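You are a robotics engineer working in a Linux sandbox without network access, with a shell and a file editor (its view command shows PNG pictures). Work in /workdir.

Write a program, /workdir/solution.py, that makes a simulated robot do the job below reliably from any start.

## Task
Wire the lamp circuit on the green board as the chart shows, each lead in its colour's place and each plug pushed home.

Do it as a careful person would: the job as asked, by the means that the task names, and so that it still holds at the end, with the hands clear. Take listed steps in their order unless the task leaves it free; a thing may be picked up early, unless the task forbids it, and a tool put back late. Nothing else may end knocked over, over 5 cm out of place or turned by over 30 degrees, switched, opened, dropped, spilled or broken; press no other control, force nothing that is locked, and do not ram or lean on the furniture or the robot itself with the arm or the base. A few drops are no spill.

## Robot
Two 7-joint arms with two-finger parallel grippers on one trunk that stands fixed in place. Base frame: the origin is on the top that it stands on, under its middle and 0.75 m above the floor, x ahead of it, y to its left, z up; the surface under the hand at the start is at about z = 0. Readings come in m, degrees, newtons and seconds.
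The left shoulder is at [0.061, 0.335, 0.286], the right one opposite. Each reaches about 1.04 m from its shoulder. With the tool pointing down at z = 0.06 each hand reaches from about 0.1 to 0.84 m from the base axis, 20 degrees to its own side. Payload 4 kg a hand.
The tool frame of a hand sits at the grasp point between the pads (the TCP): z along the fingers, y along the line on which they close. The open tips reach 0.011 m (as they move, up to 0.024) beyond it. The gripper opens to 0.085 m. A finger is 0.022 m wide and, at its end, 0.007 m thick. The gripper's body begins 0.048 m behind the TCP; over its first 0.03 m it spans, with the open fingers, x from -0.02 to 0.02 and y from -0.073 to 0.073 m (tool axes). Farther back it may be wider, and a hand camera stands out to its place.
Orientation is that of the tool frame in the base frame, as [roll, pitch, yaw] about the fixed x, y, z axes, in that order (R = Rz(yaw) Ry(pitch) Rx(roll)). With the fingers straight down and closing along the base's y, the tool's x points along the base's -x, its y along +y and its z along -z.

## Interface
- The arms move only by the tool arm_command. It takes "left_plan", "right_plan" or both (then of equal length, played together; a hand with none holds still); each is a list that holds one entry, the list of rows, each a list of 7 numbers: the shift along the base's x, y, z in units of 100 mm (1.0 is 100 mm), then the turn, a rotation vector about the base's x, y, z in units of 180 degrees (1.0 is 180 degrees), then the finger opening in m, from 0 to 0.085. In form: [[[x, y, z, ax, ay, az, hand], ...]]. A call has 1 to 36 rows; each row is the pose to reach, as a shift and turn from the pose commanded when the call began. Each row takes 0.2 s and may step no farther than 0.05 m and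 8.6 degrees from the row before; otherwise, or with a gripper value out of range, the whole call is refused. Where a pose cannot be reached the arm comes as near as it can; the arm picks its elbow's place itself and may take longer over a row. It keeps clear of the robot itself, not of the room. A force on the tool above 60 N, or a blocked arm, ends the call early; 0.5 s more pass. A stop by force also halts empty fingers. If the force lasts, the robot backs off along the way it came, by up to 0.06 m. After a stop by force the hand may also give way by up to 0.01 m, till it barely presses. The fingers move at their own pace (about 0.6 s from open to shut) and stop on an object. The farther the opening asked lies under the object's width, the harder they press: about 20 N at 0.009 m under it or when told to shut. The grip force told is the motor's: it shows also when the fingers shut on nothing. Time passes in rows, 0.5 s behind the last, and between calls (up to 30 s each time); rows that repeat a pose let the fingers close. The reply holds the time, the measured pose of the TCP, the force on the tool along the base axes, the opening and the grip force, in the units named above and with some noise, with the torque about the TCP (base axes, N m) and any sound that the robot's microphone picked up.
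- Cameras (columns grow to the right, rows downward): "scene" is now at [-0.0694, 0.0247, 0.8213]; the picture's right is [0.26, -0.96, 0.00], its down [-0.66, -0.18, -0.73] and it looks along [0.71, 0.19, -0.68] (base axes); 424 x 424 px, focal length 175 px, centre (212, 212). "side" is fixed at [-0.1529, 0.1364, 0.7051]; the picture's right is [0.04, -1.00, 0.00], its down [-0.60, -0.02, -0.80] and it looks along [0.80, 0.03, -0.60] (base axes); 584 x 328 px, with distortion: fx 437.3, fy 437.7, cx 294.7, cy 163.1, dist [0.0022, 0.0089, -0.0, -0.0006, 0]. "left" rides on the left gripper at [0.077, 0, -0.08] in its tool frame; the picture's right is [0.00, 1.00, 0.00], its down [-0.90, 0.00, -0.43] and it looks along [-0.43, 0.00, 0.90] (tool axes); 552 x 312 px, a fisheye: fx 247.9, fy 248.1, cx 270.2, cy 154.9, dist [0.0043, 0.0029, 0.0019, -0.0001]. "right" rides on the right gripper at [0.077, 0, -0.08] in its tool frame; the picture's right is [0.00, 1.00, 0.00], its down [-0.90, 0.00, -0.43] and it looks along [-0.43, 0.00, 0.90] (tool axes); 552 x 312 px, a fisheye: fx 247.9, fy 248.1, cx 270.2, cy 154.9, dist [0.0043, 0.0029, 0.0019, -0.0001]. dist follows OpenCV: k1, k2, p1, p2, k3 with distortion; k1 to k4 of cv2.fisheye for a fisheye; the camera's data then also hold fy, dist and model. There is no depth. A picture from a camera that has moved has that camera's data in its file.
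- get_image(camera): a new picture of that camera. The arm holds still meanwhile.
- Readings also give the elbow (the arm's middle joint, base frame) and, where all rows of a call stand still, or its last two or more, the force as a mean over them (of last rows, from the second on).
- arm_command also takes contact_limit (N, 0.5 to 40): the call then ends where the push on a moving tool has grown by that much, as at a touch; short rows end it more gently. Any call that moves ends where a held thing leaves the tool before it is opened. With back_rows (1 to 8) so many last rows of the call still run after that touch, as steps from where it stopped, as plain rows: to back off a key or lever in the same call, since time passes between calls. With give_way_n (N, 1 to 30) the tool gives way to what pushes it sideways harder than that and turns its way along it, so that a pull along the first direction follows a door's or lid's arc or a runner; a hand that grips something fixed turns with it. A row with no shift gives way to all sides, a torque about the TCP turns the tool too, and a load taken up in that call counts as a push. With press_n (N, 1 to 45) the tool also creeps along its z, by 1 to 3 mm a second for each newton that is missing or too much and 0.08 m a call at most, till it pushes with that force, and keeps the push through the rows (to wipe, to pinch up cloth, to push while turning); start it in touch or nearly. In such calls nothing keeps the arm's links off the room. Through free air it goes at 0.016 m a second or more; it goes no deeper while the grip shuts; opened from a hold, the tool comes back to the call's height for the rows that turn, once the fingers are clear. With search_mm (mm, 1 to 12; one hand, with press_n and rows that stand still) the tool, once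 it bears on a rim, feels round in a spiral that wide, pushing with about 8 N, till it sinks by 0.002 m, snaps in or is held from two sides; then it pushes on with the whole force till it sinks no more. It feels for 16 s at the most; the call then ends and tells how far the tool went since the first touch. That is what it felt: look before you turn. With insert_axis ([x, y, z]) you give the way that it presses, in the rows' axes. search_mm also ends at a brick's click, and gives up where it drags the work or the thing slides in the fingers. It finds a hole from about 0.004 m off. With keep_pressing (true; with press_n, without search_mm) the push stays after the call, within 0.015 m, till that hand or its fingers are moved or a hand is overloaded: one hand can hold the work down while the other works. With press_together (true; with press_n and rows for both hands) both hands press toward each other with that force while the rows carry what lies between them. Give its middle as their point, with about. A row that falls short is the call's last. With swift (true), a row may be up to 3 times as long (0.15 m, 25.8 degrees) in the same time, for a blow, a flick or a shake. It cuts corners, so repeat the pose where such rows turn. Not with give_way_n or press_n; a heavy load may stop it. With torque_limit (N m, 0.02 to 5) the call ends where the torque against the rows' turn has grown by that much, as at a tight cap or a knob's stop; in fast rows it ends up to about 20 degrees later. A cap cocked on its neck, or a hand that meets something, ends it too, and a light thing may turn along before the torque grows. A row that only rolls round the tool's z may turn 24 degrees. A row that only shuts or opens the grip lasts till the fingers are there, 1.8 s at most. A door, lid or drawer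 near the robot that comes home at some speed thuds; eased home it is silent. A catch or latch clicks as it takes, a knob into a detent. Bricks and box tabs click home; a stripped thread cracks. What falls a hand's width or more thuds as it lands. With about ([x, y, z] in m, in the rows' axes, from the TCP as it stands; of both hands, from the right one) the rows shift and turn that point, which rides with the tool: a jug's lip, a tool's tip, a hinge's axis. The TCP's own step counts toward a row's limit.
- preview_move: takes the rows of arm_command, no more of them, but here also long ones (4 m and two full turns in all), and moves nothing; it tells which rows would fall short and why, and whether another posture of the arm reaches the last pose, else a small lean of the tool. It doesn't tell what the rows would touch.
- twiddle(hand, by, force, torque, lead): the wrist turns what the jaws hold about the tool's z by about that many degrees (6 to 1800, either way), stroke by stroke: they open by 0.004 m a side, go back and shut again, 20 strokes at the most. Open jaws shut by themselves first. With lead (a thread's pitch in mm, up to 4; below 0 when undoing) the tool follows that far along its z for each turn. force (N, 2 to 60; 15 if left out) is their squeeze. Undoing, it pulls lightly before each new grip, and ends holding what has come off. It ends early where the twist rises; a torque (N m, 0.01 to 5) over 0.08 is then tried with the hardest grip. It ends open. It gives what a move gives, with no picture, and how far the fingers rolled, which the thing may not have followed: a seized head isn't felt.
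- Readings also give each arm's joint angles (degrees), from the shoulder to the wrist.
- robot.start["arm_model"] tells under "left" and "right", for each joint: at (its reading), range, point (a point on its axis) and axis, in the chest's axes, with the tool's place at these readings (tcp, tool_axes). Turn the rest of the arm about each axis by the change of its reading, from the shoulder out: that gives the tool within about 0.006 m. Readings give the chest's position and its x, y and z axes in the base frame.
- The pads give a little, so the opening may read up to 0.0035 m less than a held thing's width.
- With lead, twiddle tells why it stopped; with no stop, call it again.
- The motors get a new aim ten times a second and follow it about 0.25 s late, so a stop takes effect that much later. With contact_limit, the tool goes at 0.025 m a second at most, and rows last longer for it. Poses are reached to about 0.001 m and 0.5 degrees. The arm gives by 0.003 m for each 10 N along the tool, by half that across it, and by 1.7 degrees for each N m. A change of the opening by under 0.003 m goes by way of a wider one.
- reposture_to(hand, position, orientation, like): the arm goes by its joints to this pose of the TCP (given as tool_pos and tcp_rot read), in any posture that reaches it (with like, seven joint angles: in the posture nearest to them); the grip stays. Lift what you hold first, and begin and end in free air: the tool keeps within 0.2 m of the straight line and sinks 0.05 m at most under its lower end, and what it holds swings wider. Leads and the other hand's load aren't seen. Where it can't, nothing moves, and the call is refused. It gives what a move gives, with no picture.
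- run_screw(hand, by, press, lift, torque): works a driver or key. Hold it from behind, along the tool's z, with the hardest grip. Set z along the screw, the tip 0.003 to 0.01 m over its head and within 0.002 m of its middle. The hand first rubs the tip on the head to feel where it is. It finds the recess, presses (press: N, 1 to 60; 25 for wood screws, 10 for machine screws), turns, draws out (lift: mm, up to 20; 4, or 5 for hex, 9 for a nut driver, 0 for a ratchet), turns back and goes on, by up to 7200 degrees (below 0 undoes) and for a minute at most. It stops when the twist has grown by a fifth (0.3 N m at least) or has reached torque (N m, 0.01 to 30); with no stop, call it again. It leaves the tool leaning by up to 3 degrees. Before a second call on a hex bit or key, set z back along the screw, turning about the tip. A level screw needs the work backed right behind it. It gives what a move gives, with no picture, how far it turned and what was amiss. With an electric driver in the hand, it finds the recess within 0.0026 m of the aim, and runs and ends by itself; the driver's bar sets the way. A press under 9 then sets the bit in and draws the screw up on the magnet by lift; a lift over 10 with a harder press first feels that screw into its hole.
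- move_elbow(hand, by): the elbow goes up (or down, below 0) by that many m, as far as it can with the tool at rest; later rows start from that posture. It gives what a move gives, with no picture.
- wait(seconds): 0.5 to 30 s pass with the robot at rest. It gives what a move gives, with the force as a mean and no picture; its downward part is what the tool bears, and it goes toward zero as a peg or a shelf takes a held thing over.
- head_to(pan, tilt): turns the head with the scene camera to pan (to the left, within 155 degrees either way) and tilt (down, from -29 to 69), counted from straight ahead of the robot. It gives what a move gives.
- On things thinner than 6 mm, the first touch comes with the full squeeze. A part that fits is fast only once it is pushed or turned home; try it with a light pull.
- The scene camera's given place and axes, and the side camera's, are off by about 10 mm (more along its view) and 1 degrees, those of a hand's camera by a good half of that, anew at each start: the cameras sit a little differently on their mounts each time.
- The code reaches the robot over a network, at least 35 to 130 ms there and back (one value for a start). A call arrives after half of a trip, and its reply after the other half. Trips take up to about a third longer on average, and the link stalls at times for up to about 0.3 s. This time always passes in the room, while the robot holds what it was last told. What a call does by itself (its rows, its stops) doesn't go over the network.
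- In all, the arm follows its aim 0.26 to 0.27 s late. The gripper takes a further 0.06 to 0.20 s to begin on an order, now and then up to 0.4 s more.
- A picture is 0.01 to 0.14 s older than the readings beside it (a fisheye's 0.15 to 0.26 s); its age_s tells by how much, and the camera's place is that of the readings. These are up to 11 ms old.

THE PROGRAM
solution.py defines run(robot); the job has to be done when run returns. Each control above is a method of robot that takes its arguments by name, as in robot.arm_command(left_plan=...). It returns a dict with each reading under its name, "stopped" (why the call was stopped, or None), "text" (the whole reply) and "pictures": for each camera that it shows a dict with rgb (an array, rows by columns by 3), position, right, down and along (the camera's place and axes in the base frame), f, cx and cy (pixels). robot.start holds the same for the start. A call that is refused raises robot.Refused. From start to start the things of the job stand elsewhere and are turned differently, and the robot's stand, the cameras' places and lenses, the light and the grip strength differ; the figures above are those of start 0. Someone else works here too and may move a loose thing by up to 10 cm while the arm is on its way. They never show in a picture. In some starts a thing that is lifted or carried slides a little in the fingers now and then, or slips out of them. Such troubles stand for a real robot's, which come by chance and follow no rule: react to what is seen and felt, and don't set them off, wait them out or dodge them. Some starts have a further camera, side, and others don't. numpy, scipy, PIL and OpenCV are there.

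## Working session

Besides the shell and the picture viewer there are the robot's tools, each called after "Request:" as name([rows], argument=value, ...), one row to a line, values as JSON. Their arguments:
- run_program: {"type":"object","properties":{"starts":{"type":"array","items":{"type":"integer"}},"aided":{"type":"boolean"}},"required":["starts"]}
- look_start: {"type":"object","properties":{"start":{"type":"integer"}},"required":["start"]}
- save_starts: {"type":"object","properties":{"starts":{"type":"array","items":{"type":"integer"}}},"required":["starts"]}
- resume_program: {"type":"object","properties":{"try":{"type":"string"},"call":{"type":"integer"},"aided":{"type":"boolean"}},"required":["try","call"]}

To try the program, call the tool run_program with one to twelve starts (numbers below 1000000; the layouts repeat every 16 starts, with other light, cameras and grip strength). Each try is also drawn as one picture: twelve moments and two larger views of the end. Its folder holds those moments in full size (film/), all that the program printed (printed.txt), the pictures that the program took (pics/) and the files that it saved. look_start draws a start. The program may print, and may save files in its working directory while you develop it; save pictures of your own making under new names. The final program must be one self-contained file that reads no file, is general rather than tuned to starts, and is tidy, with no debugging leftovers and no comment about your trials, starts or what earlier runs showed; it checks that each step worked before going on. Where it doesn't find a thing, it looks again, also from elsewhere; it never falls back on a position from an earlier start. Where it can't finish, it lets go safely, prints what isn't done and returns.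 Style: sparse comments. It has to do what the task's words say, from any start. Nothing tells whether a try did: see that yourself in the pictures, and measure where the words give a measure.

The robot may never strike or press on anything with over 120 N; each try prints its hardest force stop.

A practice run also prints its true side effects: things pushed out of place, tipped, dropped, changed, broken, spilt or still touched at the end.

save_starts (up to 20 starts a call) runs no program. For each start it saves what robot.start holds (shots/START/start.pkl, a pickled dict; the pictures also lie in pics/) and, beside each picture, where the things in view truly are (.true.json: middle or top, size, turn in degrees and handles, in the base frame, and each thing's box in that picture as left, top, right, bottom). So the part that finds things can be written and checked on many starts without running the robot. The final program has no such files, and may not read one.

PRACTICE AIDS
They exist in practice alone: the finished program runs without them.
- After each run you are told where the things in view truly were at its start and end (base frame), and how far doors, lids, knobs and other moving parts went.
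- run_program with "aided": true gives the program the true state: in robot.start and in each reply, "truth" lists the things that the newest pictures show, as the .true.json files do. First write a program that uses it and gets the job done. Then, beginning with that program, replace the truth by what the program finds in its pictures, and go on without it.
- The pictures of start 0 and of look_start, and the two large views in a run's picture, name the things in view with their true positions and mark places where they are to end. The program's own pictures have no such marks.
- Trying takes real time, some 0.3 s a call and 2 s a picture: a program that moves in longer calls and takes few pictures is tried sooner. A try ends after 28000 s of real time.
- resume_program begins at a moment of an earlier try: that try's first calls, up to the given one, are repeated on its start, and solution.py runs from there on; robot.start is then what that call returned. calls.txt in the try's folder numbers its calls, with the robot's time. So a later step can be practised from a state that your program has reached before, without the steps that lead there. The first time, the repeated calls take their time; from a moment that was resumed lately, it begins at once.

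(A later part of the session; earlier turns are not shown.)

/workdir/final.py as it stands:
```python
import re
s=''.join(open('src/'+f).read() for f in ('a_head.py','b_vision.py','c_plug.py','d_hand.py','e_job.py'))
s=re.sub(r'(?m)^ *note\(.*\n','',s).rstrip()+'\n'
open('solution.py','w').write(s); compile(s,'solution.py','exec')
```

```bash
cd /workdir && cat src/e_job.py
```

```text
# ---------------------------------------------------------------- the job

GRIP_BACK = 0.021
PLUG_TURN = -95.0
# Where to feel for a hole, ahead and across from the aim; the hand's camera judges distance less well than direction.
POKES = sorted(((0.0013 * i - 0.0005, 0.0015 * (j + i % 2 / 2)) for i in range(-6, 7) for j in range(-1, 2)),
               key=lambda spot: np.log1p((spot[0] / 0.0015 + 0.7) ** 2) + (spot[1] / 0.0009) ** 2)[:25]


def box_distance(points, low, high):
    q = np.maximum(np.asarray(low) - points, points - np.asarray(high))
    return np.linalg.norm(np.maximum(q, 0), axis=-1) + np.minimum(q.max(-1), 0)


def grasp_pose(plug, lean, skew=0.0, aside=0.0, depth=0.0056):
    """Place and angles of a hand that leans back over the wire by lean, its finger corners depth under the axis."""
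    angles = (working_turn(azimuth(plug.axis) + skew), lean - plug.dip)
    corner = plug.at(GRIP_BACK) - depth * plug.R[:, 0] + aside * plug.R[:, 1]
    place = corner - attitude(*angles) @ FINGER_CORNER
    lowest = Frame(place, attitude(*angles)).out(gripper_points(0.02))[:, 2].min()
    return place + max(0.0, 0.0008 - lowest) * UP, angles


class Job:
    def __init__(self, robot):
        self.robot = robot
        self.setbacks = (Trouble, ValueError, robot.Refused)
        self.hand = Hand(robot, "left")
        self.board = self.chart = self.held = self.lay_pose = None
        self.wiring, self.caught = {}, {}
        self.lying = {colour: [] for colour in COLOURS}
        # Sockets that hold a plug, were heard to snap, count as home, and were checked since the last pick.
        self.filled, self.snapped, self.home, self.checked = set(), set(), set(), set()
        self.side = PLUG_TURN
        self.mistaken, self.redone = [], []
        self.room = BOARD_HALF[0] + 0.1

    def socket(self, name):
        return self.board.out([*SOCKETS[name], 0])

    def front_corner(self, end):
        return self.board.out([end * BOARD_HALF[0], -BOARD_HALF[1], -BOARD_TOP])

    def clearance(self, points, but=None):
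        """How far points keep from the board, the chart and the plugs."""
        local = self.board.into(points)
        gaps = [box_distance(local, [*-BOARD_HALF, -1], [*BOARD_HALF, 0])]
        gaps += [box_distance(local, [x - a, y - b, -1], [x + a, y + b, h]) for x, y, a, b, h in PARTS]
        for x, y in (SOCKETS[name] for name in self.filled):
            gaps.append(box_distance(local, [x, y, -1], [x, y, SLEEVE]) - PLUG_R)
        for plug in (plug for plugs in self.lying.values() for plug in plugs):
            if but is None or np.linalg.norm(plug.middle - but.middle) > 0.015:
                gaps.append(box_distance(plug.into(points), [0, 0, -BODY], [0, 0, 0]) - PLUG_R + 0.003)
        if self.chart is not None:
            card = [-CHART_HALF, -0.175, -CHART_DEPTH], [CHART_HALF, CHART_RIDGE, 0]
            gaps.append(box_distance(self.chart.into(points), *card) - 0.01)
        return np.min(gaps + [self.room - local[..., 0]], axis=0).min(-1)

    def within_room(self, place, angles):
        """The pose, drawn back to where the table is known to be free: a wall may stand beyond the lamp's end."""
        farthest = self.board.into(Frame(place, attitude(*angles)).out(gripper_points(0.04)))[:, 0].max()
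        return place - max(0.0, farthest + 0.02 - self.room) * self.board.R[:, 0], angles

    # ---- looking

    def vantage(self, local, turn, tilt):
        """A pose over the board, drawn towards the shoulder as far as the reach asks."""
        place, angles = self.board.out(local), (working_turn(self.board.yaw + turn), tilt)
        for _ in range(20):
            if self.hand.reaches(place, angles):
                break
            place = place + 0.012 * unit((self.hand.shoulder - place) * [1, 1, 0]) * np.sign(
                np.linalg.norm((self.hand.shoulder - place)[:2]) - 0.4)
        return place, angles

    def rise_to(self, place, angles, opening=0.085):
        """Up and out of the wires first, then over with the fingers down; tells whether the hand got there."""
        hand = self.hand
        here, (turn, tilt, _) = hand.tool.o, hand.angles
        if here[2] < 0.18:
            hand.go(self.within_room(np.r_[here[:2], 0.18], (turn, np.clip(tilt, -15, 15))))
        there = hand.go((place, angles), opening=opening)
        if not there:
            hand.straighten()
            there = hand.go((place, angles))
        if place[2] > 0.2:
            hand.straighten()
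        return there

    def find_board(self):
        pictures = self.robot.start["pictures"]
        sights = [spot_board(View(pictures[name]), lifts=(-0.015, 0.015))
                  for name in ("left", "right") if name in pictures]
        for pan, tilt in ((None, None), (30, 50), (0, 55), (60, 50), (-30, 50)):
            if max((score for score, _ in sights), default=0) > 0.45:
                break
            if pan is not None:
                self.robot.head_to(pan=pan, tilt=tilt)
            sights.append(spot_board(View(self.robot.get_image(camera="scene")["pictures"]["scene"])))
        score, guess = max(sights, key=lambda sight: sight[0])
        if score < 0.3:
            raise Trouble("the board is not to be seen")
        self.board = Frame([*guess.o[:2], BOARD_TOP], guess.R)

    def follow_board(self, view, enough=0.5):
        """The board as this view shows it, also if it has been moved; None if it does not."""
        board, _, met = fit_board([view], self.board, self.hand.mount, False, (5, 3, 2, 2))
        if met < enough:
            _, guess = spot_board(view, self.board)
            if guess is None:
                return None
            board, _, met = fit_board([view], guess, self.hand.mount, False, (10, 6, 3, 2, 2))
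        note("board", board.o, board.yaw, met)
        return board if met >= enough else None

    def survey(self):
        """See the board from all round, which also tells how the hand's camera really sits."""
        hand = self.hand
        tour = [((0, -0.1, 0.26), 90, 5), ((0.1, -0.1, 0.19), 0, 8),
                ((0, -0.13, 0.15), -90, 5), ((0.03, -0.15, 0.12), -150, -8)]
        for _ in range(3):
            views, boards = [], []
            for stop in tour:
                if not self.rise_to(*self.vantage(*stop)):
                    continue
                view = hand.look()
                score, guess = spot_board(view, self.board, np.arange(-0.036, 0.037, 0.012))
                if score < 0.35:
                    score, guess = spot_board(view, lifts=(-0.02, 0, 0.02))
                if score >= 0.35:
                    views.append(view)
                    boards.append(guess)
                    self.board = Frame([*guess.o[:2], BOARD_TOP], guess.R)
            if len(views) >= 3:
                board, mount, _ = fit_board(views, *guess_mount(views, boards), True, (12, 8, 5, 3, 2, 2))
                each = [fit_board([view], board, mount, False, (3, 2)) for view in views]
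                note("survey", board.o, board.yaw, mount, [(np.round((b.o - board.o) * 1e3, 2), round(m, 2)) for b, _, m in each])
                if all(m > 0.5 and np.linalg.norm(b.o - board.o) < 0.001 for b, _, m in each):
                    self.board, hand.mount = board, mount
                    return
            tour.reverse()
        raise Trouble("the board could not be measured")

    def read_chart(self):
        dots = {}
        for x, z, tilt in ((0, 0.25, -24), (-0.08, 0.22, -30), (0.08, 0.22, -30),
                           (-0.16, 0.27, -22), (0.16, 0.27, -22), (0, 0.3, -12)):
            self.rise_to(*self.vantage((x, -0.06, z), -90, tilt))
            view = self.hand.look()
            drawing = spot_chart(view, self.board)
            if drawing is None:
                continue
            self.chart = drawing
            self.hand.ridge = drawing.out([(x, CHART_RIDGE, 0) for x in np.linspace(-CHART_HALF, CHART_HALF, 22)])
            dots.update(read_dots(view, drawing))
            note("chart", drawing.o, dots)
            if sorted(dots.values()) == sorted(2 * COLOURS):
                self.wiring = dots
                return
        raise Trouble("the chart could not be read")

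    def is_loose(self, view, plug):
        """False for what only looks like a lying plug: print, parts of the board, and plugs in sockets."""
        ray = at_height(view, plug.middle, np.arange(PLUG_R, 0.3, 0.004))
        local = self.board.into(ray)
        columns = [(*SOCKETS[name], SLEEVE + 0.01) for name in self.filled] + [(*PARTS[2][:2], PARTS[2][4])]
        if any(box_distance(local, [x, y, 0], [x, y, h]).min() < 0.01 for x, y, h in columns):
            return False
        if self.chart is not None:
            card = [-CHART_HALF, -0.165, -0.1], [CHART_HALF, CHART_RIDGE, 0]
            if box_distance(self.chart.into(ray), *card).min() < 0.002:
                return False
        over_board = (abs(self.board.into(at_height(view, plug.middle, BOARD_TOP))[:2]) < BOARD_HALF).all()
        return over_board == (plug.middle[2] > BOARD_TOP)

    def loose_plugs(self, view, colour, centre, half_x, half_y):
        """The loose plugs of a colour round a centre, the surest first."""
        found = [sight for z in (PLUG_R, BOARD_TOP + PLUG_R)
                 for sight in spot_plugs(view, colour, Frame([*centre[:2], z], self.board.R), half_x, half_y)]
        plugs = []
        for score, plug in sorted(found, key=lambda sight: -sight[0]):
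            if score > 0.62 and self.is_loose(view, plug) and all(
                    np.linalg.norm(plug.middle - other.at(BODY * 0.8)) > 0.03 for other in plugs):
                note("  seen", colour, round(score, 2), self.board.into(plug.middle).round(3), round(wrap(azimuth(plug.axis) - self.board.yaw)))
                plugs.append(plug)
        return plugs

    def open_sockets(self, colour):
        return [name for name in SOCKETS if self.wiring[name] == colour and name not in self.filled]

    def overview(self, wanted):
        """Find the board and the loose plugs; looks from further places until one of the wanted colour shows."""
        for stop in (((0, -0.17, 0.28), -90, 3), ((-0.18, -0.1, 0.22), -100, 0), ((0.16, -0.08, 0.2), -80, 0),
                     ((0, -0.02, 0.24), -90, 0), ((0, -0.2, 0.2), -170, 0), ((0.05, -0.18, 0.22), 0, 5)):
            self.rise_to(*self.vantage(*stop))
            view = self.hand.look()
            board = self.follow_board(view)
            if board is None:
                continue
            self.board = board
            for colour in COLOURS:
                count = len(self.open_sockets(colour))
                plugs = self.loose_plugs(view, colour, board.out([0, -0.12, 0]), 0.5, 0.32) if count else []
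                plugs = [p for p in plugs if all(np.linalg.norm(p.middle - m) > 0.015 for m in self.mistaken)]
                self.lying[colour] = plugs[:count]
                self.room = max([self.room] + [board.into(plug.middle)[0] + 0.065 for plug in self.lying[colour]])
                if len(self.lying[colour]) == 2:
                    wire = board.into(np.linspace(*(plug.at(SLEEVE) for plug in self.lying[colour]), 80))[:, :2]
                    gaps = box_distance(wire, -BOARD_HALF, BOARD_HALF)
                    if gaps.min() < 0.02:
                        self.caught[colour] = np.sign(wire[gaps.argmin(), 0])
            if self.lying[wanted]:
                return
        self.mistaken = []
        raise Trouble(f"no loose {wanted} plug is to be seen")

    # ---- picking up

    def plan_grasp(self, plug, crowded=False):
        """The best grasp from which the plug can be set upright, if any: cost, place, angles, opening."""
        best = None
        for lean in (50, 45, 40, 55):
            for skew in (0, 8, -8, 16, -16, 24, -24):
                for opening, aside in ((0.03, 0), (0.023, 0), (0.026, 0.003), (0.026, -0.003)):
                    cost = abs(lean - 50) / 10 + abs(skew) / 8 + abs(aside) * 150
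                    cost += (opening < 0.03) * (-0.3 if crowded else 0.3)
                    if best is not None and cost > best[0]:
                        continue
                    place, angles = grasp_pose(plug, lean, skew, aside, 0.0026 if crowded else 0.0056)
                    if not (self.hand.reaches(place, angles) and self.hand.reaches(place + 0.06 * UP, angles)):
                        continue
                    gap = self.clearance(Frame(place, attitude(*angles)).out(gripper_points(opening)), plug)
                    gap += 0.005 * (plug.middle[2] > BOARD_TOP)
                    cost += max(0.0, 0.005 - gap) * 600
                    if gap > 0.0005 and (best is None or cost < best[0]):
                        best = (cost, place, angles, opening)
        return best

    def choose(self, colour):
        """Which plug to take and its socket, so that the lead's other end is dragged least."""
        plugs, sockets = self.lying[colour], self.open_sockets(colour)
        options = []
        for plug in plugs:
            grasp = self.plan_grasp(plug)
            for name in sockets:
                cost = 0.5 if grasp is None else 0.005 * grasp[0]
                cost += 0.5 * np.linalg.norm(plug.middle - self.socket(name))
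                if colour in self.caught:
                    cost += 3 * np.linalg.norm(plug.middle - self.front_corner(self.caught[colour]))
                for other, rest in ((o, r) for o in plugs for r in sockets if o is not plug and r != name):
                    cost += 0.5 * np.linalg.norm(other.middle - self.socket(rest))
                    cost += 0.5 * abs(np.linalg.norm(other.middle - self.socket(name)) - 0.27)
                options.append((cost, plug, name))
        return min(options, key=lambda option: option[0])[1:]

    def close_view(self, plug, eyes):
        """Look at a plug, ahead of the fingers, from the first of these (aside, height) that the arm can take."""
        hand = self.hand
        turn = working_turn(azimuth(plug.axis))
        for angles in ((turn, 28), (turn, 14), (np.clip(turn, -150, 100), 5), (PLUG_TURN, 5)):
            for aside, height in eyes:
                rise = UP - np.tan(np.radians(angles[1] - 19)) * heading(angles[0])
                eye = plug.middle + aside * plug.R[:, 1] + height * rise
                place = eye - attitude(*angles) @ CAMERA_AT
                points = Frame(place, attitude(*angles)).out(gripper_points(0.04))
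                if hand.reaches(place, angles) and self.clearance(points) > 0.015:
                    stops = [(place, angles)]
                    if abs(angles[0] - hand.angles[0]) > 25:
                        raised = [np.r_[p[:2], max(p[2], 0.2)] for p in (place, (place + hand.tool.o) / 2, hand.tool.o)]
                        upright = next((p for p in raised if hand.reaches(p, (angles[0], 5))), raised[-1])
                        stops.insert(0, self.within_room(upright, (angles[0], 5)))
                    hand.must_go(*stops, opening=0.04)
< truncated lines 273-433 >
...  def best_turn(self, name, point, tilt):
        """The side from which to bring a point of the tool to a socket, clear of the plugs round it."""
        options = []
        for turn in PLUG_TURN + np.arange(-50, 71, 5):
            home = self.socket(name) - attitude(turn, tilt) @ point
            way = home, home + 0.07 * UP, home + 0.09 * UP + 0.06 * heading(turn)
            if all(self.hand.reaches(place, (turn, tilt)) for place in way):
                lane = Frame.level(*self.socket(name), turn)
                gap = min([0.05] + [box_distance(lane.into(self.socket(other)), [-0.015, 0, 0], [0.11, 0, 0])
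                                    for other in self.filled - {name}])
                options.append((abs(turn - PLUG_TURN) / 3000 - gap, turn))
        if not options:
            raise Trouble(f"socket {name} is out of reach")
        return min(options)[1]

    def upright(self, name, tip_height, back=0.0):
        """Place and angles that hold the plug upright with its tip over a socket, or back from there."""
        tilt = -np.degrees(np.arctan2(self.held.axis[0], self.held.axis[2]))
        tip = self.socket(name) + tip_height * UP + back * heading(self.side)
        return tip - attitude(self.side, tilt) @ self.held.at(-PIN), (self.side, tilt)

    def carry(self, colour, name):
        hand = self.hand
        self.side = self.best_turn(name, self.held.o, self.upright(name, 0)[1][1])
        place, angles = self.upright(name, 0.065, 0.06)
        here, turn = hand.tool.o, hand.angles[0]
        lifted = np.r_[here[:2] + 0.35 * (place - here)[:2], max(0.12, here[2])]
        nearly = np.r_[here[:2] + 0.8 * (place - here)[:2], place[2]]
        stops = [(here + 0.03 * UP, hand.angles), self.within_room(lifted, (turn, 5)),
                 (nearly, (angles[0], -10)), (place, angles)]
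        if not hand.go(*stops, contact_limit=3.5) and hand.read("grip_width") > 0.009:
            if not hand.reply["stopped"]:
                raise Trouble("the hand fell short of the socket")
            self.caught[colour] = np.sign(hand.force @ self.board.R[:, 0])
            raise Trouble(f"the {colour} lead is held back")
        for tip_height, back in ((0.022, 0.035), (0.008, 0.0)):
            view = self.check_hold(colour)
            self.aim_at(view, name)
            hand.go(self.upright(name, tip_height, back), pace=0.5)

    def aim_at(self, view, name):
        """Bring the board's place up to date from a low view, which tells left and right better than distance."""
        board = self.follow_board(view, 0.35)
        if board is None:
            raise Trouble("the board is not where it was")
        off = board.out([*SOCKETS[name], 0]) - self.socket(name)
        across = self.hand.tool.R[:, 1]
        note("aim", (off @ across * 1e3).round(2), (off @ np.cross(UP, across) * 1e3).round(2))
        if np.linalg.norm(off) <= 0.002:
            board = Frame(self.board.o + (off @ across) * across * [1, 1, 0], self.board.R)
        self.board = board

    def tip(self):
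        return self.hand.tool.out(self.held.at(-PIN))

    def tip_to(self, place, **options):
        return self.hand.slide_to(place - self.hand.tool.R @ self.held.at(-PIN), **options)

    def wire_across(self, view, name):
        """Whether a wire shows where the plug's body is to sit, or on both sides of its pin."""
        socket = self.socket(name)
        seat = socket + np.array([r * heading(a) + z * UP for r in (0.003, 0.006, 0.008)
                                  for a in range(0, 360, 10) for z in (0.002, 0.006, 0.01)])
        on_ring = np.linalg.norm(at_height(view, seat, BOARD_TOP) - socket, axis=1) < RING_R + 0.003
        flanks = self.held.carried_by(self.hand.tool).out(
            [[(0, y, z) for z in np.linspace(-0.004, 0.016, 21)] for y in (-0.0125, -0.011, 0.011, 0.0125)])
        for colour in COLOURS:
            on_seat, on_flanks = (view.sample(view.share(colour), points) > 0.5 for points in (seat, flanks))
            note("across", colour, np.mean(on_seat & ~(on_ring & (colour == "red"))), on_flanks.any(1))
            if np.mean(on_seat & ~(on_ring & (colour == "red"))) > 0.025 or on_flanks.any(1).all():
                return True
        return False

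    def clear_socket(self, colour, name):
        """Swing the plug out and back till no wire lies across the socket; gives the last view."""
        view = self.check_hold(colour)
        for aside, back in ((0.07, 0), (-0.07, 0), (0.07, -0.05), (-0.07, -0.05)):
            if not self.wire_across(view, name):
                break
            place, angles = self.upright(name, 0.06)
            out = self.within_room(place + aside * heading(self.side + 90) + back * heading(self.side), angles)
            self.hand.go((place, angles), out, contact_limit=3)
            self.hand.go((place, angles), self.upright(name, 0.008), contact_limit=5)
            view = self.check_hold(colour)
        return view

    def poke(self, spot):
        """Lower the pin at a spot, and follow it as long as it slides down a socket's rim; tells whether it is in."""
        self.tip_to(spot + 0.003 * UP)
        last = np.inf
        for _ in range(5):
            self.tip_to(np.r_[spot[:2], BOARD_TOP - 0.004], step=0.001, contact_limit=3.5)
            tip, sideways = self.tip(), self.hand.force * [1, 1, 0]
            note("poke", ((tip - spot) * 1e3).round(2), self.hand.force)
            if tip[2] < BOARD_TOP - 0.002:
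                return True
            if tip[2] > last - 0.0003 and np.linalg.norm(sideways) < 2:
                break
            if np.linalg.norm(sideways) >= 2:
                spot = tip + 0.0005 * unit(sideways)
            last = tip[2]
        return False

    def enter(self, colour, name):
        """Feel the pin into the hole."""
        hand = self.hand
        self.aim_at(self.clear_socket(colour, name), name)
        for ahead, across in POKES:
            note("spot", round(ahead * 1e3, 1), round(across * 1e3, 1))
            if self.poke(self.socket(name) + ahead * heading(self.side) + across * heading(self.side + 90)):
                return
            hand.slide_to(hand.tool.o + 0.008 * UP)
            if hand.read("grip_width") < 0.009:
                # The plug may have stayed behind in the socket.
                self.filled.add(name)
            self.check_hold(colour)
        raise Trouble(f"the pin did not find socket {name}")

    def press(self, travel, force):
        """Push down till the plug snaps home or the force is reached; tells whether it snapped."""
        hand = self.hand
        hand.heard = ""
        hand.slide_to(hand.tool.o - travel * UP, step=0.0012, contact_limit=force)
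        note("pressed", (hand.force), hand.heard)
        if hand.force[2] > 3:
            hand.slide_to(hand.tool.o)
        return "snap" in hand.heard

    def pin_is_in(self):
        """Whether the socket holds the plug against a light push sideways."""
        hand = self.hand
        start = hand.tool.o + 0.001 * UP
        hand.slide_to(start)
        free = hand.slide_to(start + 0.005 * hand.tool.R[:, 1], step=0.0005, contact_limit=2.5)
        hand.slide_to(start)
        note("pin is in", not free)
        return not free

    def standing(self, view, name):
        """How far the plug in a socket seems to stand out, and whether it is clearly "home", "proud" or neither."""
        colour = self.wiring[name]
        front = not (colour == "red" and name in RED_RINGS)
        plug = Plug.pointing(self.socket(name), -UP, self.board.R[:, 0])
        score, slide = slide_plug(view, colour, plug, np.arange(-PIN, 0.002, 0.0005), front)
        plug, met = fit_plug([view], colour, plug.slid(slide), [0.0003, 0.0003, 0.002, 0.03, 0.03], (2, 1.5), front)
        note("stands", name, round(score, 2), round(met, 2), ((plug.o - self.socket(name)) * 1e3).round(1), truth=colour)
        gap = plug.o[2] - BOARD_TOP
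        least_score, least_met, play = (0.65, 0.55, 0.0015) if front else (0.55, 0.9, 0.0023)
        if score > least_score and met > least_met and abs(gap) < play:
            return gap, "home"
        return gap, "proud" if score > least_score - 0.05 and met > least_met and gap > play + 0.0007 else None

    def look_at(self, name):
        view = self.hand.look()
        self.aim_at(view, name)
        note("close look")
        return self.standing(view, name)

    def let_go(self):
        hand = self.hand
        hand.grip(0.026)
        self.held = None
        hand.slide_to(hand.tool.o - 0.04 * hand.tool.R[:, 2])

    def insert(self, colour, name):
        self.enter(colour, name)
        self.snapped.discard(name)
        if self.press(self.tip()[2] - BOARD_TOP + PIN + 0.008, 15):
            self.snapped.add(name)
        elif self.hand.read("grip_width") > 0.004 and not self.pin_is_in():
            raise Trouble(f"the pin missed socket {name}")
        note("front", (self.tip() + PIN * UP - self.socket(name)) * 1e3)
        self.filled.add(name)
        self.let_go()
        if name in self.snapped and self.look_at(name)[1] != "proud":
            self.home.add(name)

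    def push_home(self, name):
        """Take the plug in a socket by its sleeve, and push on its shoulder."""
        hand = self.hand
        corner, tilt = FINGER_CORNER * [-1, 1, 1], -42
        turn = self.best_turn(name, corner + [0.018, 0, 0.02], tilt)

        def pose(height, back):
            return self.socket(name) + height * UP - attitude(turn, tilt) @ (corner + [0, 0, back]), (turn, tilt)

        if np.linalg.norm(hand.tool.o - pose(NECK, 0.04)[0]) > 0.06:
            self.rise_to(pose(0.12, 0.08)[0], (turn, -10), 0.026)
            hand.must_go(pose(NECK, 0.09))
        hand.must_go(pose(NECK, 0.035), opening=0.026)
        gap, state = self.look_at(name)
        height, is_home = NECK + np.clip(gap, 0.001, 0.009), state == "home"
        for _ in range(0 if is_home else 4):
            hand.go(pose(height, 0), pace=0.4)
            width = hand.shut_on(2 * NECK_R)
            note("neck width", width)
            if width < 0.002:
                self.filled.discard(name)
                break
            if 0.0045 < width < 0.0095:
                if self.press(height - NECK + 0.012, 20) or name not in self.snapped and self.press(0.014, 20):
                    self.snapped.add(name)
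                note("corner", hand.tool.out(corner)[2] - BOARD_TOP)
                is_home = name in self.snapped and hand.tool.out(corner)[2] - BOARD_TOP < NECK + 0.004
                break
            height += 0.004 if width > 0.007 else -0.005
            hand.grip(0.026)
        self.let_go()
        if is_home and state != "home" and self.redone.count(name) < 2 and self.look_at(name)[1] == "proud":
            self.redone.append(name)
        elif is_home:
            self.home.add(name)
            self.checked.add(name)
            return
        if name in self.filled:
            self.unplug(name)
        raise Trouble(f"no plug went home in socket {name}")

    def unplug(self, name):
        """Draw out a plug that will not go home, as when a wire lies under it."""
        hand, colour = self.hand, self.wiring[name]
        self.filled.discard(name)
        spot = self.free_spot(colour, self.socket(name))
        place, angles = self.lay_pose = grasp_pose(spot, 50)
        self.held = spot.inside(Frame(place, attitude(*angles)))
        self.side = self.best_turn(name, self.held.o, -40)
        place, angles = self.upright(name, 0.003 - PIN)
        note("unplug", name, self.board.into(spot.middle))
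        hand.go((place - 0.04 * attitude(*angles)[:, 2], angles), opening=0.026)
        hand.go((place, angles), pace=0.4)
        if hand.shut_on(2 * PLUG_R) < 0.01 or not hand.slide_to(place + 0.025 * UP, step=0.002, contact_limit=14):
            self.filled.add(name)
            self.let_go()

    def inspect(self):
        """Look at the sockets from low down; a plug that is not seen to be home has to be felt."""
        doubtful = self.home - self.checked
        for x, turn in ((-0.18, -125), (0.05, -105), (-0.07, -105), (0.02, -140), (-0.16, -90), (0.13, -85)):
            if not doubtful:
                break
            self.rise_to(*self.vantage((x, -0.17, 0.13), turn, -28))
            view = self.hand.look()
            self.board = self.follow_board(view) or self.board
            doubtful = {name for name in doubtful if self.standing(view, name)[1] != "home"}
        self.home -= doubtful
        return not doubtful

    def step(self, colour):
        proud = [name for name in self.filled - self.home if self.wiring[name] == colour]
        if proud:
            note("== push", proud[0])
            return self.push_home(proud[0])
        self.overview(colour)
        plug, name = self.choose(colour)
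        note("== take", colour, self.board.into(plug.middle).round(3), "to", name)
        self.pick(colour, plug)
        self.checked.clear()
        if colour in self.caught:
            self.free_wire(colour)
        self.carry(colour, name)
        self.insert(colour, name)

    def prepare(self):
        Hand(self.robot, "right").go((np.array([0.36, -0.33, 0.3]), (180, 0)))
        self.find_board()
        self.rise_to(np.r_[self.hand.tool.o[:2], 0.37], (165, 0))
        self.survey()
        self.read_chart()

    def work(self):
        """The shortest link first; a lead that keeps failing waits for the others."""
        self.prepare()
        ends = {colour: [name for name in SOCKETS if self.wiring[name] == colour] for colour in COLOURS}
        order = sorted(COLOURS, key=lambda colour: np.linalg.norm(np.subtract(*map(SOCKETS.get, ends[colour]))))
        failures = dict.fromkeys(order, 0)
        for _ in range(30):
            left = [colour for colour in order if not self.home.issuperset(ends[colour]) and failures[colour] < 8]
            if not left:
                if self.inspect() or max(failures.values()) >= 8:
                    break
                continue
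            colour = min(left, key=lambda colour: failures[colour] // 3)
            try:
                self.step(colour)
            except self.setbacks as trouble:
                print(f"Trying again: {trouble}.")
                failures[colour] += 1
                self.put_down()
            if self.hand.read("grip_width") < self.hand.opening - 0.01:
                raise Trouble("the fingers do not open")

    def withdraw(self):
        self.put_down()
        if self.board is not None:
            self.rise_to(*self.vantage((0, -0.17, 0.28), -90, 3))


def run(robot):
    job = Job(robot)
    for part in (job.work, job.withdraw):
        try:
            part()
        except job.setbacks as trouble:
            print(f"Stopped: {trouble}.")
    missing = [name for name in SOCKETS if name not in job.home]
    print(f"Not done: no plug is home in {', '.join(missing)}." if missing else "All six plugs are home.")
```

```bash
cd /workdir && python3 final.py && wc -l solution.py && grep -n "note\|truth\|open(" solution.py; python3 -m pyflakes solution.py 2>&1 | head; awk 'length>120' solution.py | head; sed -n 268,436p src/e_job.py
```

```text
1340 solution.py
python3.13: No module named pyflakes
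                    if abs(angles[0] - hand.angles[0]) > 25:
                        raised = [np.r_[p[:2], max(p[2], 0.2)] for p in (place, (place + hand.tool.o) / 2, hand.tool.o)]
                        upright = next((p for p in raised if hand.reaches(p, (angles[0], 5))), raised[-1])
                        stops.insert(0, self.within_room(upright, (angles[0], 5)))
                    hand.must_go(*stops, opening=0.04)
                    return hand.look()
        raise Trouble("the plug is out of reach")

    def measure(self, colour, rough):
        """The pose of a loose plug from two close views, and whether another lead lies against it."""
        out = np.sign(rough.R[:, 1] @ -self.board.R[:, 1]) or 1.0
        first = self.close_view(rough, [(0.11 * out, 0.2), (0.07 * out, 0.21), (-0.11 * out, 0.2), (0.06 * out, 0.25)])
        plugs = self.loose_plugs(first, colour, rough.middle, 0.14, 0.14)
        if not plugs:
            self.mistaken.append(rough.middle)
            raise Trouble(f"the {colour} plug is not where it seemed to be")
        seen = min(plugs, key=lambda plug: np.linalg.norm(plug.middle - rough.middle) + 0.03 * plugs.index(plug))
        side = np.sign((first.camera.o - seen.middle) @ seen.R[:, 1])
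        second = self.close_view(seen, [(-0.05 * side, 0.18), (-0.05 * side, 0.21), (-0.02 * side, 0.2),
                                        (0.015 * side, 0.18), (-0.04 * side, 0.25)])
        score, plug = cross_bearings(first, second, colour, seen)
        plug, met = fit_plug([first, second], colour, plug, [0.003, 0.003, 0.005, 0.1, 0.1])
        note("measured", round(score, 2), round(met, 2), plug.at(0.0135), plug.dip, truth=colour)
        if score < 0.6 or met < 0.6:
            self.mistaken.append(rough.middle)
            raise Trouble(f"two views of the {colour} plug do not agree")
        rest = PLUG_R + BODY / 2 * abs(plug.axis[2])
        if plug.middle[2] < rest + 0.002:
            axis = plug.axis if abs(plug.dip) > 3 else heading(azimuth(plug.axis))
            plug = Plug.pointing(np.r_[plug.middle[:2], PLUG_R + BODY / 2 * abs(axis[2])] + BODY / 2 * axis, axis)
        beside = np.array([plug.at(back) + side * aside * plug.R[:, 1] - 0.0045 * UP for side in (-1, 1)
                           for back in np.arange(0.012, 0.034, 0.003) for aside in np.arange(0.006, 0.025, 0.002)])
        crowded = any((second.sample(second.share(other), beside) > 0.5).sum() > 1
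                      for other in COLOURS if other != colour)
        return Plug.pointing(plug.o, plug.axis), crowded

    def pick(self, colour, rough):
        hand = self.hand
        plug, crowded = self.measure(colour, rough)
        self.lying[colour] = [other for other in self.lying[colour] if other is not rough]
        grasp = self.plan_grasp(plug, crowded)
        if grasp is None:
            self.shift(colour, plug)
            raise Trouble(f"the {colour} plug lay awkwardly")
        _, place, angles, opening = grasp
        note("grasp", grasp, crowded)
        hand.go(((hand.tool.o + place + 0.05 * UP) / 2, (hand.angles[:2] + angles) / 2), opening=opening)
        hand.must_go((place + 0.05 * UP, angles))
        hand.must_go((place + 0.018 * UP, angles), pace=0.5)
        view = hand.look()
        again, met = fit_plug([view], colour, plug, [0.0001, 0.003, 0.003, 0.1, 0.002])
        note("again", (again.o - plug.o) * 1e3, met)
        if met < 0.55 or np.linalg.norm(again.middle - plug.middle) > 0.004:
            raise Trouble(f"the {colour} plug has moved")
        hand.slide_to(place + (again.middle - plug.middle) * [1, 1, 0], step=0.004)
        if hand.force[2] > 2 or hand.reply["stopped"]:
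            hand.slide_to(hand.tool.o + 0.0005 * UP)
        width = hand.shut_on(2 * PLUG_R)
        self.held = again.inside(hand.tool)
        centre = self.held.at(GRIP_BACK) * [1, 0, 1]
        axis = unit(self.held.axis * [1, 0, 1])
        self.held = Plug.pointing(centre + GRIP_BACK * axis, axis, np.array([0.0, 1.0, 0.0]))
        self.lay_pose = hand.tool.o, hand.angles
        if not 0.0105 < width < 0.0148:
            raise Trouble(f"the fingers shut to {width * 1000:.0f} mm, not on the plug alone")
        if plug.middle[2] > 2 * PLUG_R:
            self.lay_pose = grasp_pose(self.free_spot(colour, plug.middle), angles[1] + plug.dip)
        hand.slide_to(hand.tool.o + 0.03 * UP - 0.01 * heading(azimuth(plug.axis)))
        self.check_hold(colour)

    def free_spot(self, colour, near):
        """How a plug of this lead could lie in front of the board, slack and easy to take."""
        ends = [self.socket(name) for name in self.filled if self.wiring[name] == colour]
        other_end = (ends + [plug.middle for plug in self.lying[colour]] + [self.board.o])[0]
        options = []
        for x, y in product(np.linspace(-0.24, 0.18, 8), (-0.15, -0.2)):
            middle = self.board.out([x, y, PLUG_R - BOARD_TOP])
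            axis = heading(azimuth(middle - other_end))
            plug = Plug.pointing(middle + BODY / 2 * axis, axis)
            cost = abs(np.linalg.norm(middle - other_end) - 0.25) + 0.2 * np.linalg.norm(middle - near)
            options.append((cost + 4 * max(0.0, 0.045 - self.clearance(middle[None])), plug))
        plugs = [plug for _, plug in sorted(options, key=lambda option: option[0])]
        return next((plug for plug in plugs if self.plan_grasp(plug)), plugs[0])

    def shift(self, colour, plug):
        """Take a plug from above, any way round that fits, to lay it elsewhere."""
        hand, options = self.hand, []
        for skew, opening, cost in ((0, 0.024, 0), (25, 0.032, 2), (-25, 0.032, 2), (90, 0.064, 5)):
            for flip, tilt, aside in product((0, 180), (0, 15, -15), (0, 0.009, -0.009)):
                angles = (working_turn(azimuth(plug.axis) + skew + flip), tilt)
                points = gripper_points(opening) @ attitude(*angles).T
                place = plug.middle + aside * heading(angles[0]) - attitude(*angles) @ [0, 0, FINGER_CORNER[2]]
                place[2] = max(plug.middle[2] - 0.005, 0.001) - points[:, 2].min()
                gap = self.clearance(place + points, plug) + 0.005 * (plug.middle[2] > BOARD_TOP)
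                if gap > 0.0005 and hand.reaches(place, angles) and hand.reaches(place + 0.08 * UP, angles):
                    options.append((cost + abs(tilt) / 30 + abs(aside) * 80 + max(0.0, 0.005 - gap) * 600
                                    + abs(angles[0] - PLUG_TURN) / 500, place, angles, opening, skew, flip))
        if not options:
            raise Trouble(f"the {colour} plug cannot be gripped where it lies")
        _, place, (turn, tilt), opening, skew, flip = min(options, key=lambda option: option[0])
        note("shift", place, turn, tilt, opening, skew, flip)
        self.rise_to(np.r_[place[:2], 0.2], (turn, 0), opening)
        hand.must_go((place + 0.03 * UP, (turn, tilt)))
        hand.slide_to(place, step=0.004, contact_limit=5)
        if hand.shut_on(2 * PLUG_R) < 0.002:
            return
        spot = self.free_spot(colour, plug.middle)
        pointing = azimuth(plug.axis) if skew == 90 else turn + flip
        angles = (np.clip(turn + wrap(azimuth(spot.axis) - pointing), -190, 150), tilt)
        self.held = plug.inside(hand.tool)
        self.lay_pose = spot.middle + 0.002 * UP - attitude(*angles) @ self.held.middle, angles

    def free_wire(self, colour):
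        """Draw the wire out to the front, in case a corner of the board rests on it."""
        hand = self.hand
        end = self.caught.pop(colour)
        corner, outward = self.front_corner(end), self.board.R @ unit([0.3 * end, -1, 0])
        tail = self.held.at(SLEEVE)
        length = np.linalg.norm((hand.tool.out(tail) - corner)[:2])
        if length > 0.16 or self.board.into(hand.tool.o)[0] * end < BOARD_HALF[0] - 0.05:
            return
        turn, tilt, _ = hand.angles
        angles = (turn + np.clip(azimuth(outward) - turn, -45, 45), tilt)
        hand.must_go(*((corner + reach * outward + 0.025 * UP - attitude(*angles) @ tail, angles)
                       for reach in (max(0.75 * length, 0.03), length + 0.045)), contact_limit=12)
        note("freed", length, hand.force)
        self.check_hold(colour)

    def check_hold(self, colour):
        """See how the plug sits in the fingers now; gives the view."""
        hand = self.hand
        if hand.read("grip_width") < 0.009:
            self.held = None
            raise Trouble(f"the {colour} plug slipped out")
        view = hand.look()
        plug = self.held.carried_by(hand.tool)
        score, slide = slide_plug(view, colour, plug, np.arange(-0.014, 0.0141, 0.0005))
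        plug, met = fit_plug([view], colour, plug.slid(slide), [0.0001, 0.001, 0.004, 0.03, 0.002], (3, 2, 1.5))
        note("hold", round(score, 2), round(met, 2), (self.held.into(plug.inside(hand.tool).o) * 1e3).round(2), plug.at(0.0125), plug.dip, truth=colour)
        if score < 0.2 or met < 0.2:
            raise Trouble(f"the {colour} plug does not sit right in the fingers")
        self.held = plug.inside(hand.tool)
        return view

    def put_down(self):
        """Lay the held plug back where it was taken, or just open, and draw back."""
        hand = self.hand
        if self.held is not None:
            place, angles = self.lay_pose
            away = np.linalg.norm((hand.tool.o - place)[:2]) > 0.03 or abs(hand.angles[0] - angles[0]) > 20
            if away and hand.read("grip_width") > 0.002:
                here = np.r_[hand.tool.o[:2], max(0.12, hand.tool.o[2])]
                halfway = np.r_[(here + place)[:2] / 2, 0.12], ((hand.angles[0] + angles[0]) / 2, 0)
                above = np.r_[place[:2], 0.11], (angles[0], min(angles[1], 15))
                hand.go((here, hand.angles), halfway, above, (place + 0.04 * UP, angles), contact_limit=8)
            if np.linalg.norm((hand.tool.o - place)[:2]) < 0.03 and hand.read("grip_width") > 0.002:
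                hand.slide_to(place + 0.002 * UP, step=0.004, contact_limit=8)
        self.held = None
        if hand.opening < 0.02:
            hand.grip(min(hand.read("grip_width") + 0.014, 0.085))
        if hand.tool.o[2] < 0.12:
            hand.slide_to(hand.tool.o - 0.04 * hand.tool.R[:, 2])

    # ---- plugging in

    def best_turn(self, name, point, tilt):
        """The side from which to bring a point of the tool to a socket, clear of the plugs round it."""
        options = []
        for turn in PLUG_TURN + np.arange(-50, 71, 5):
```

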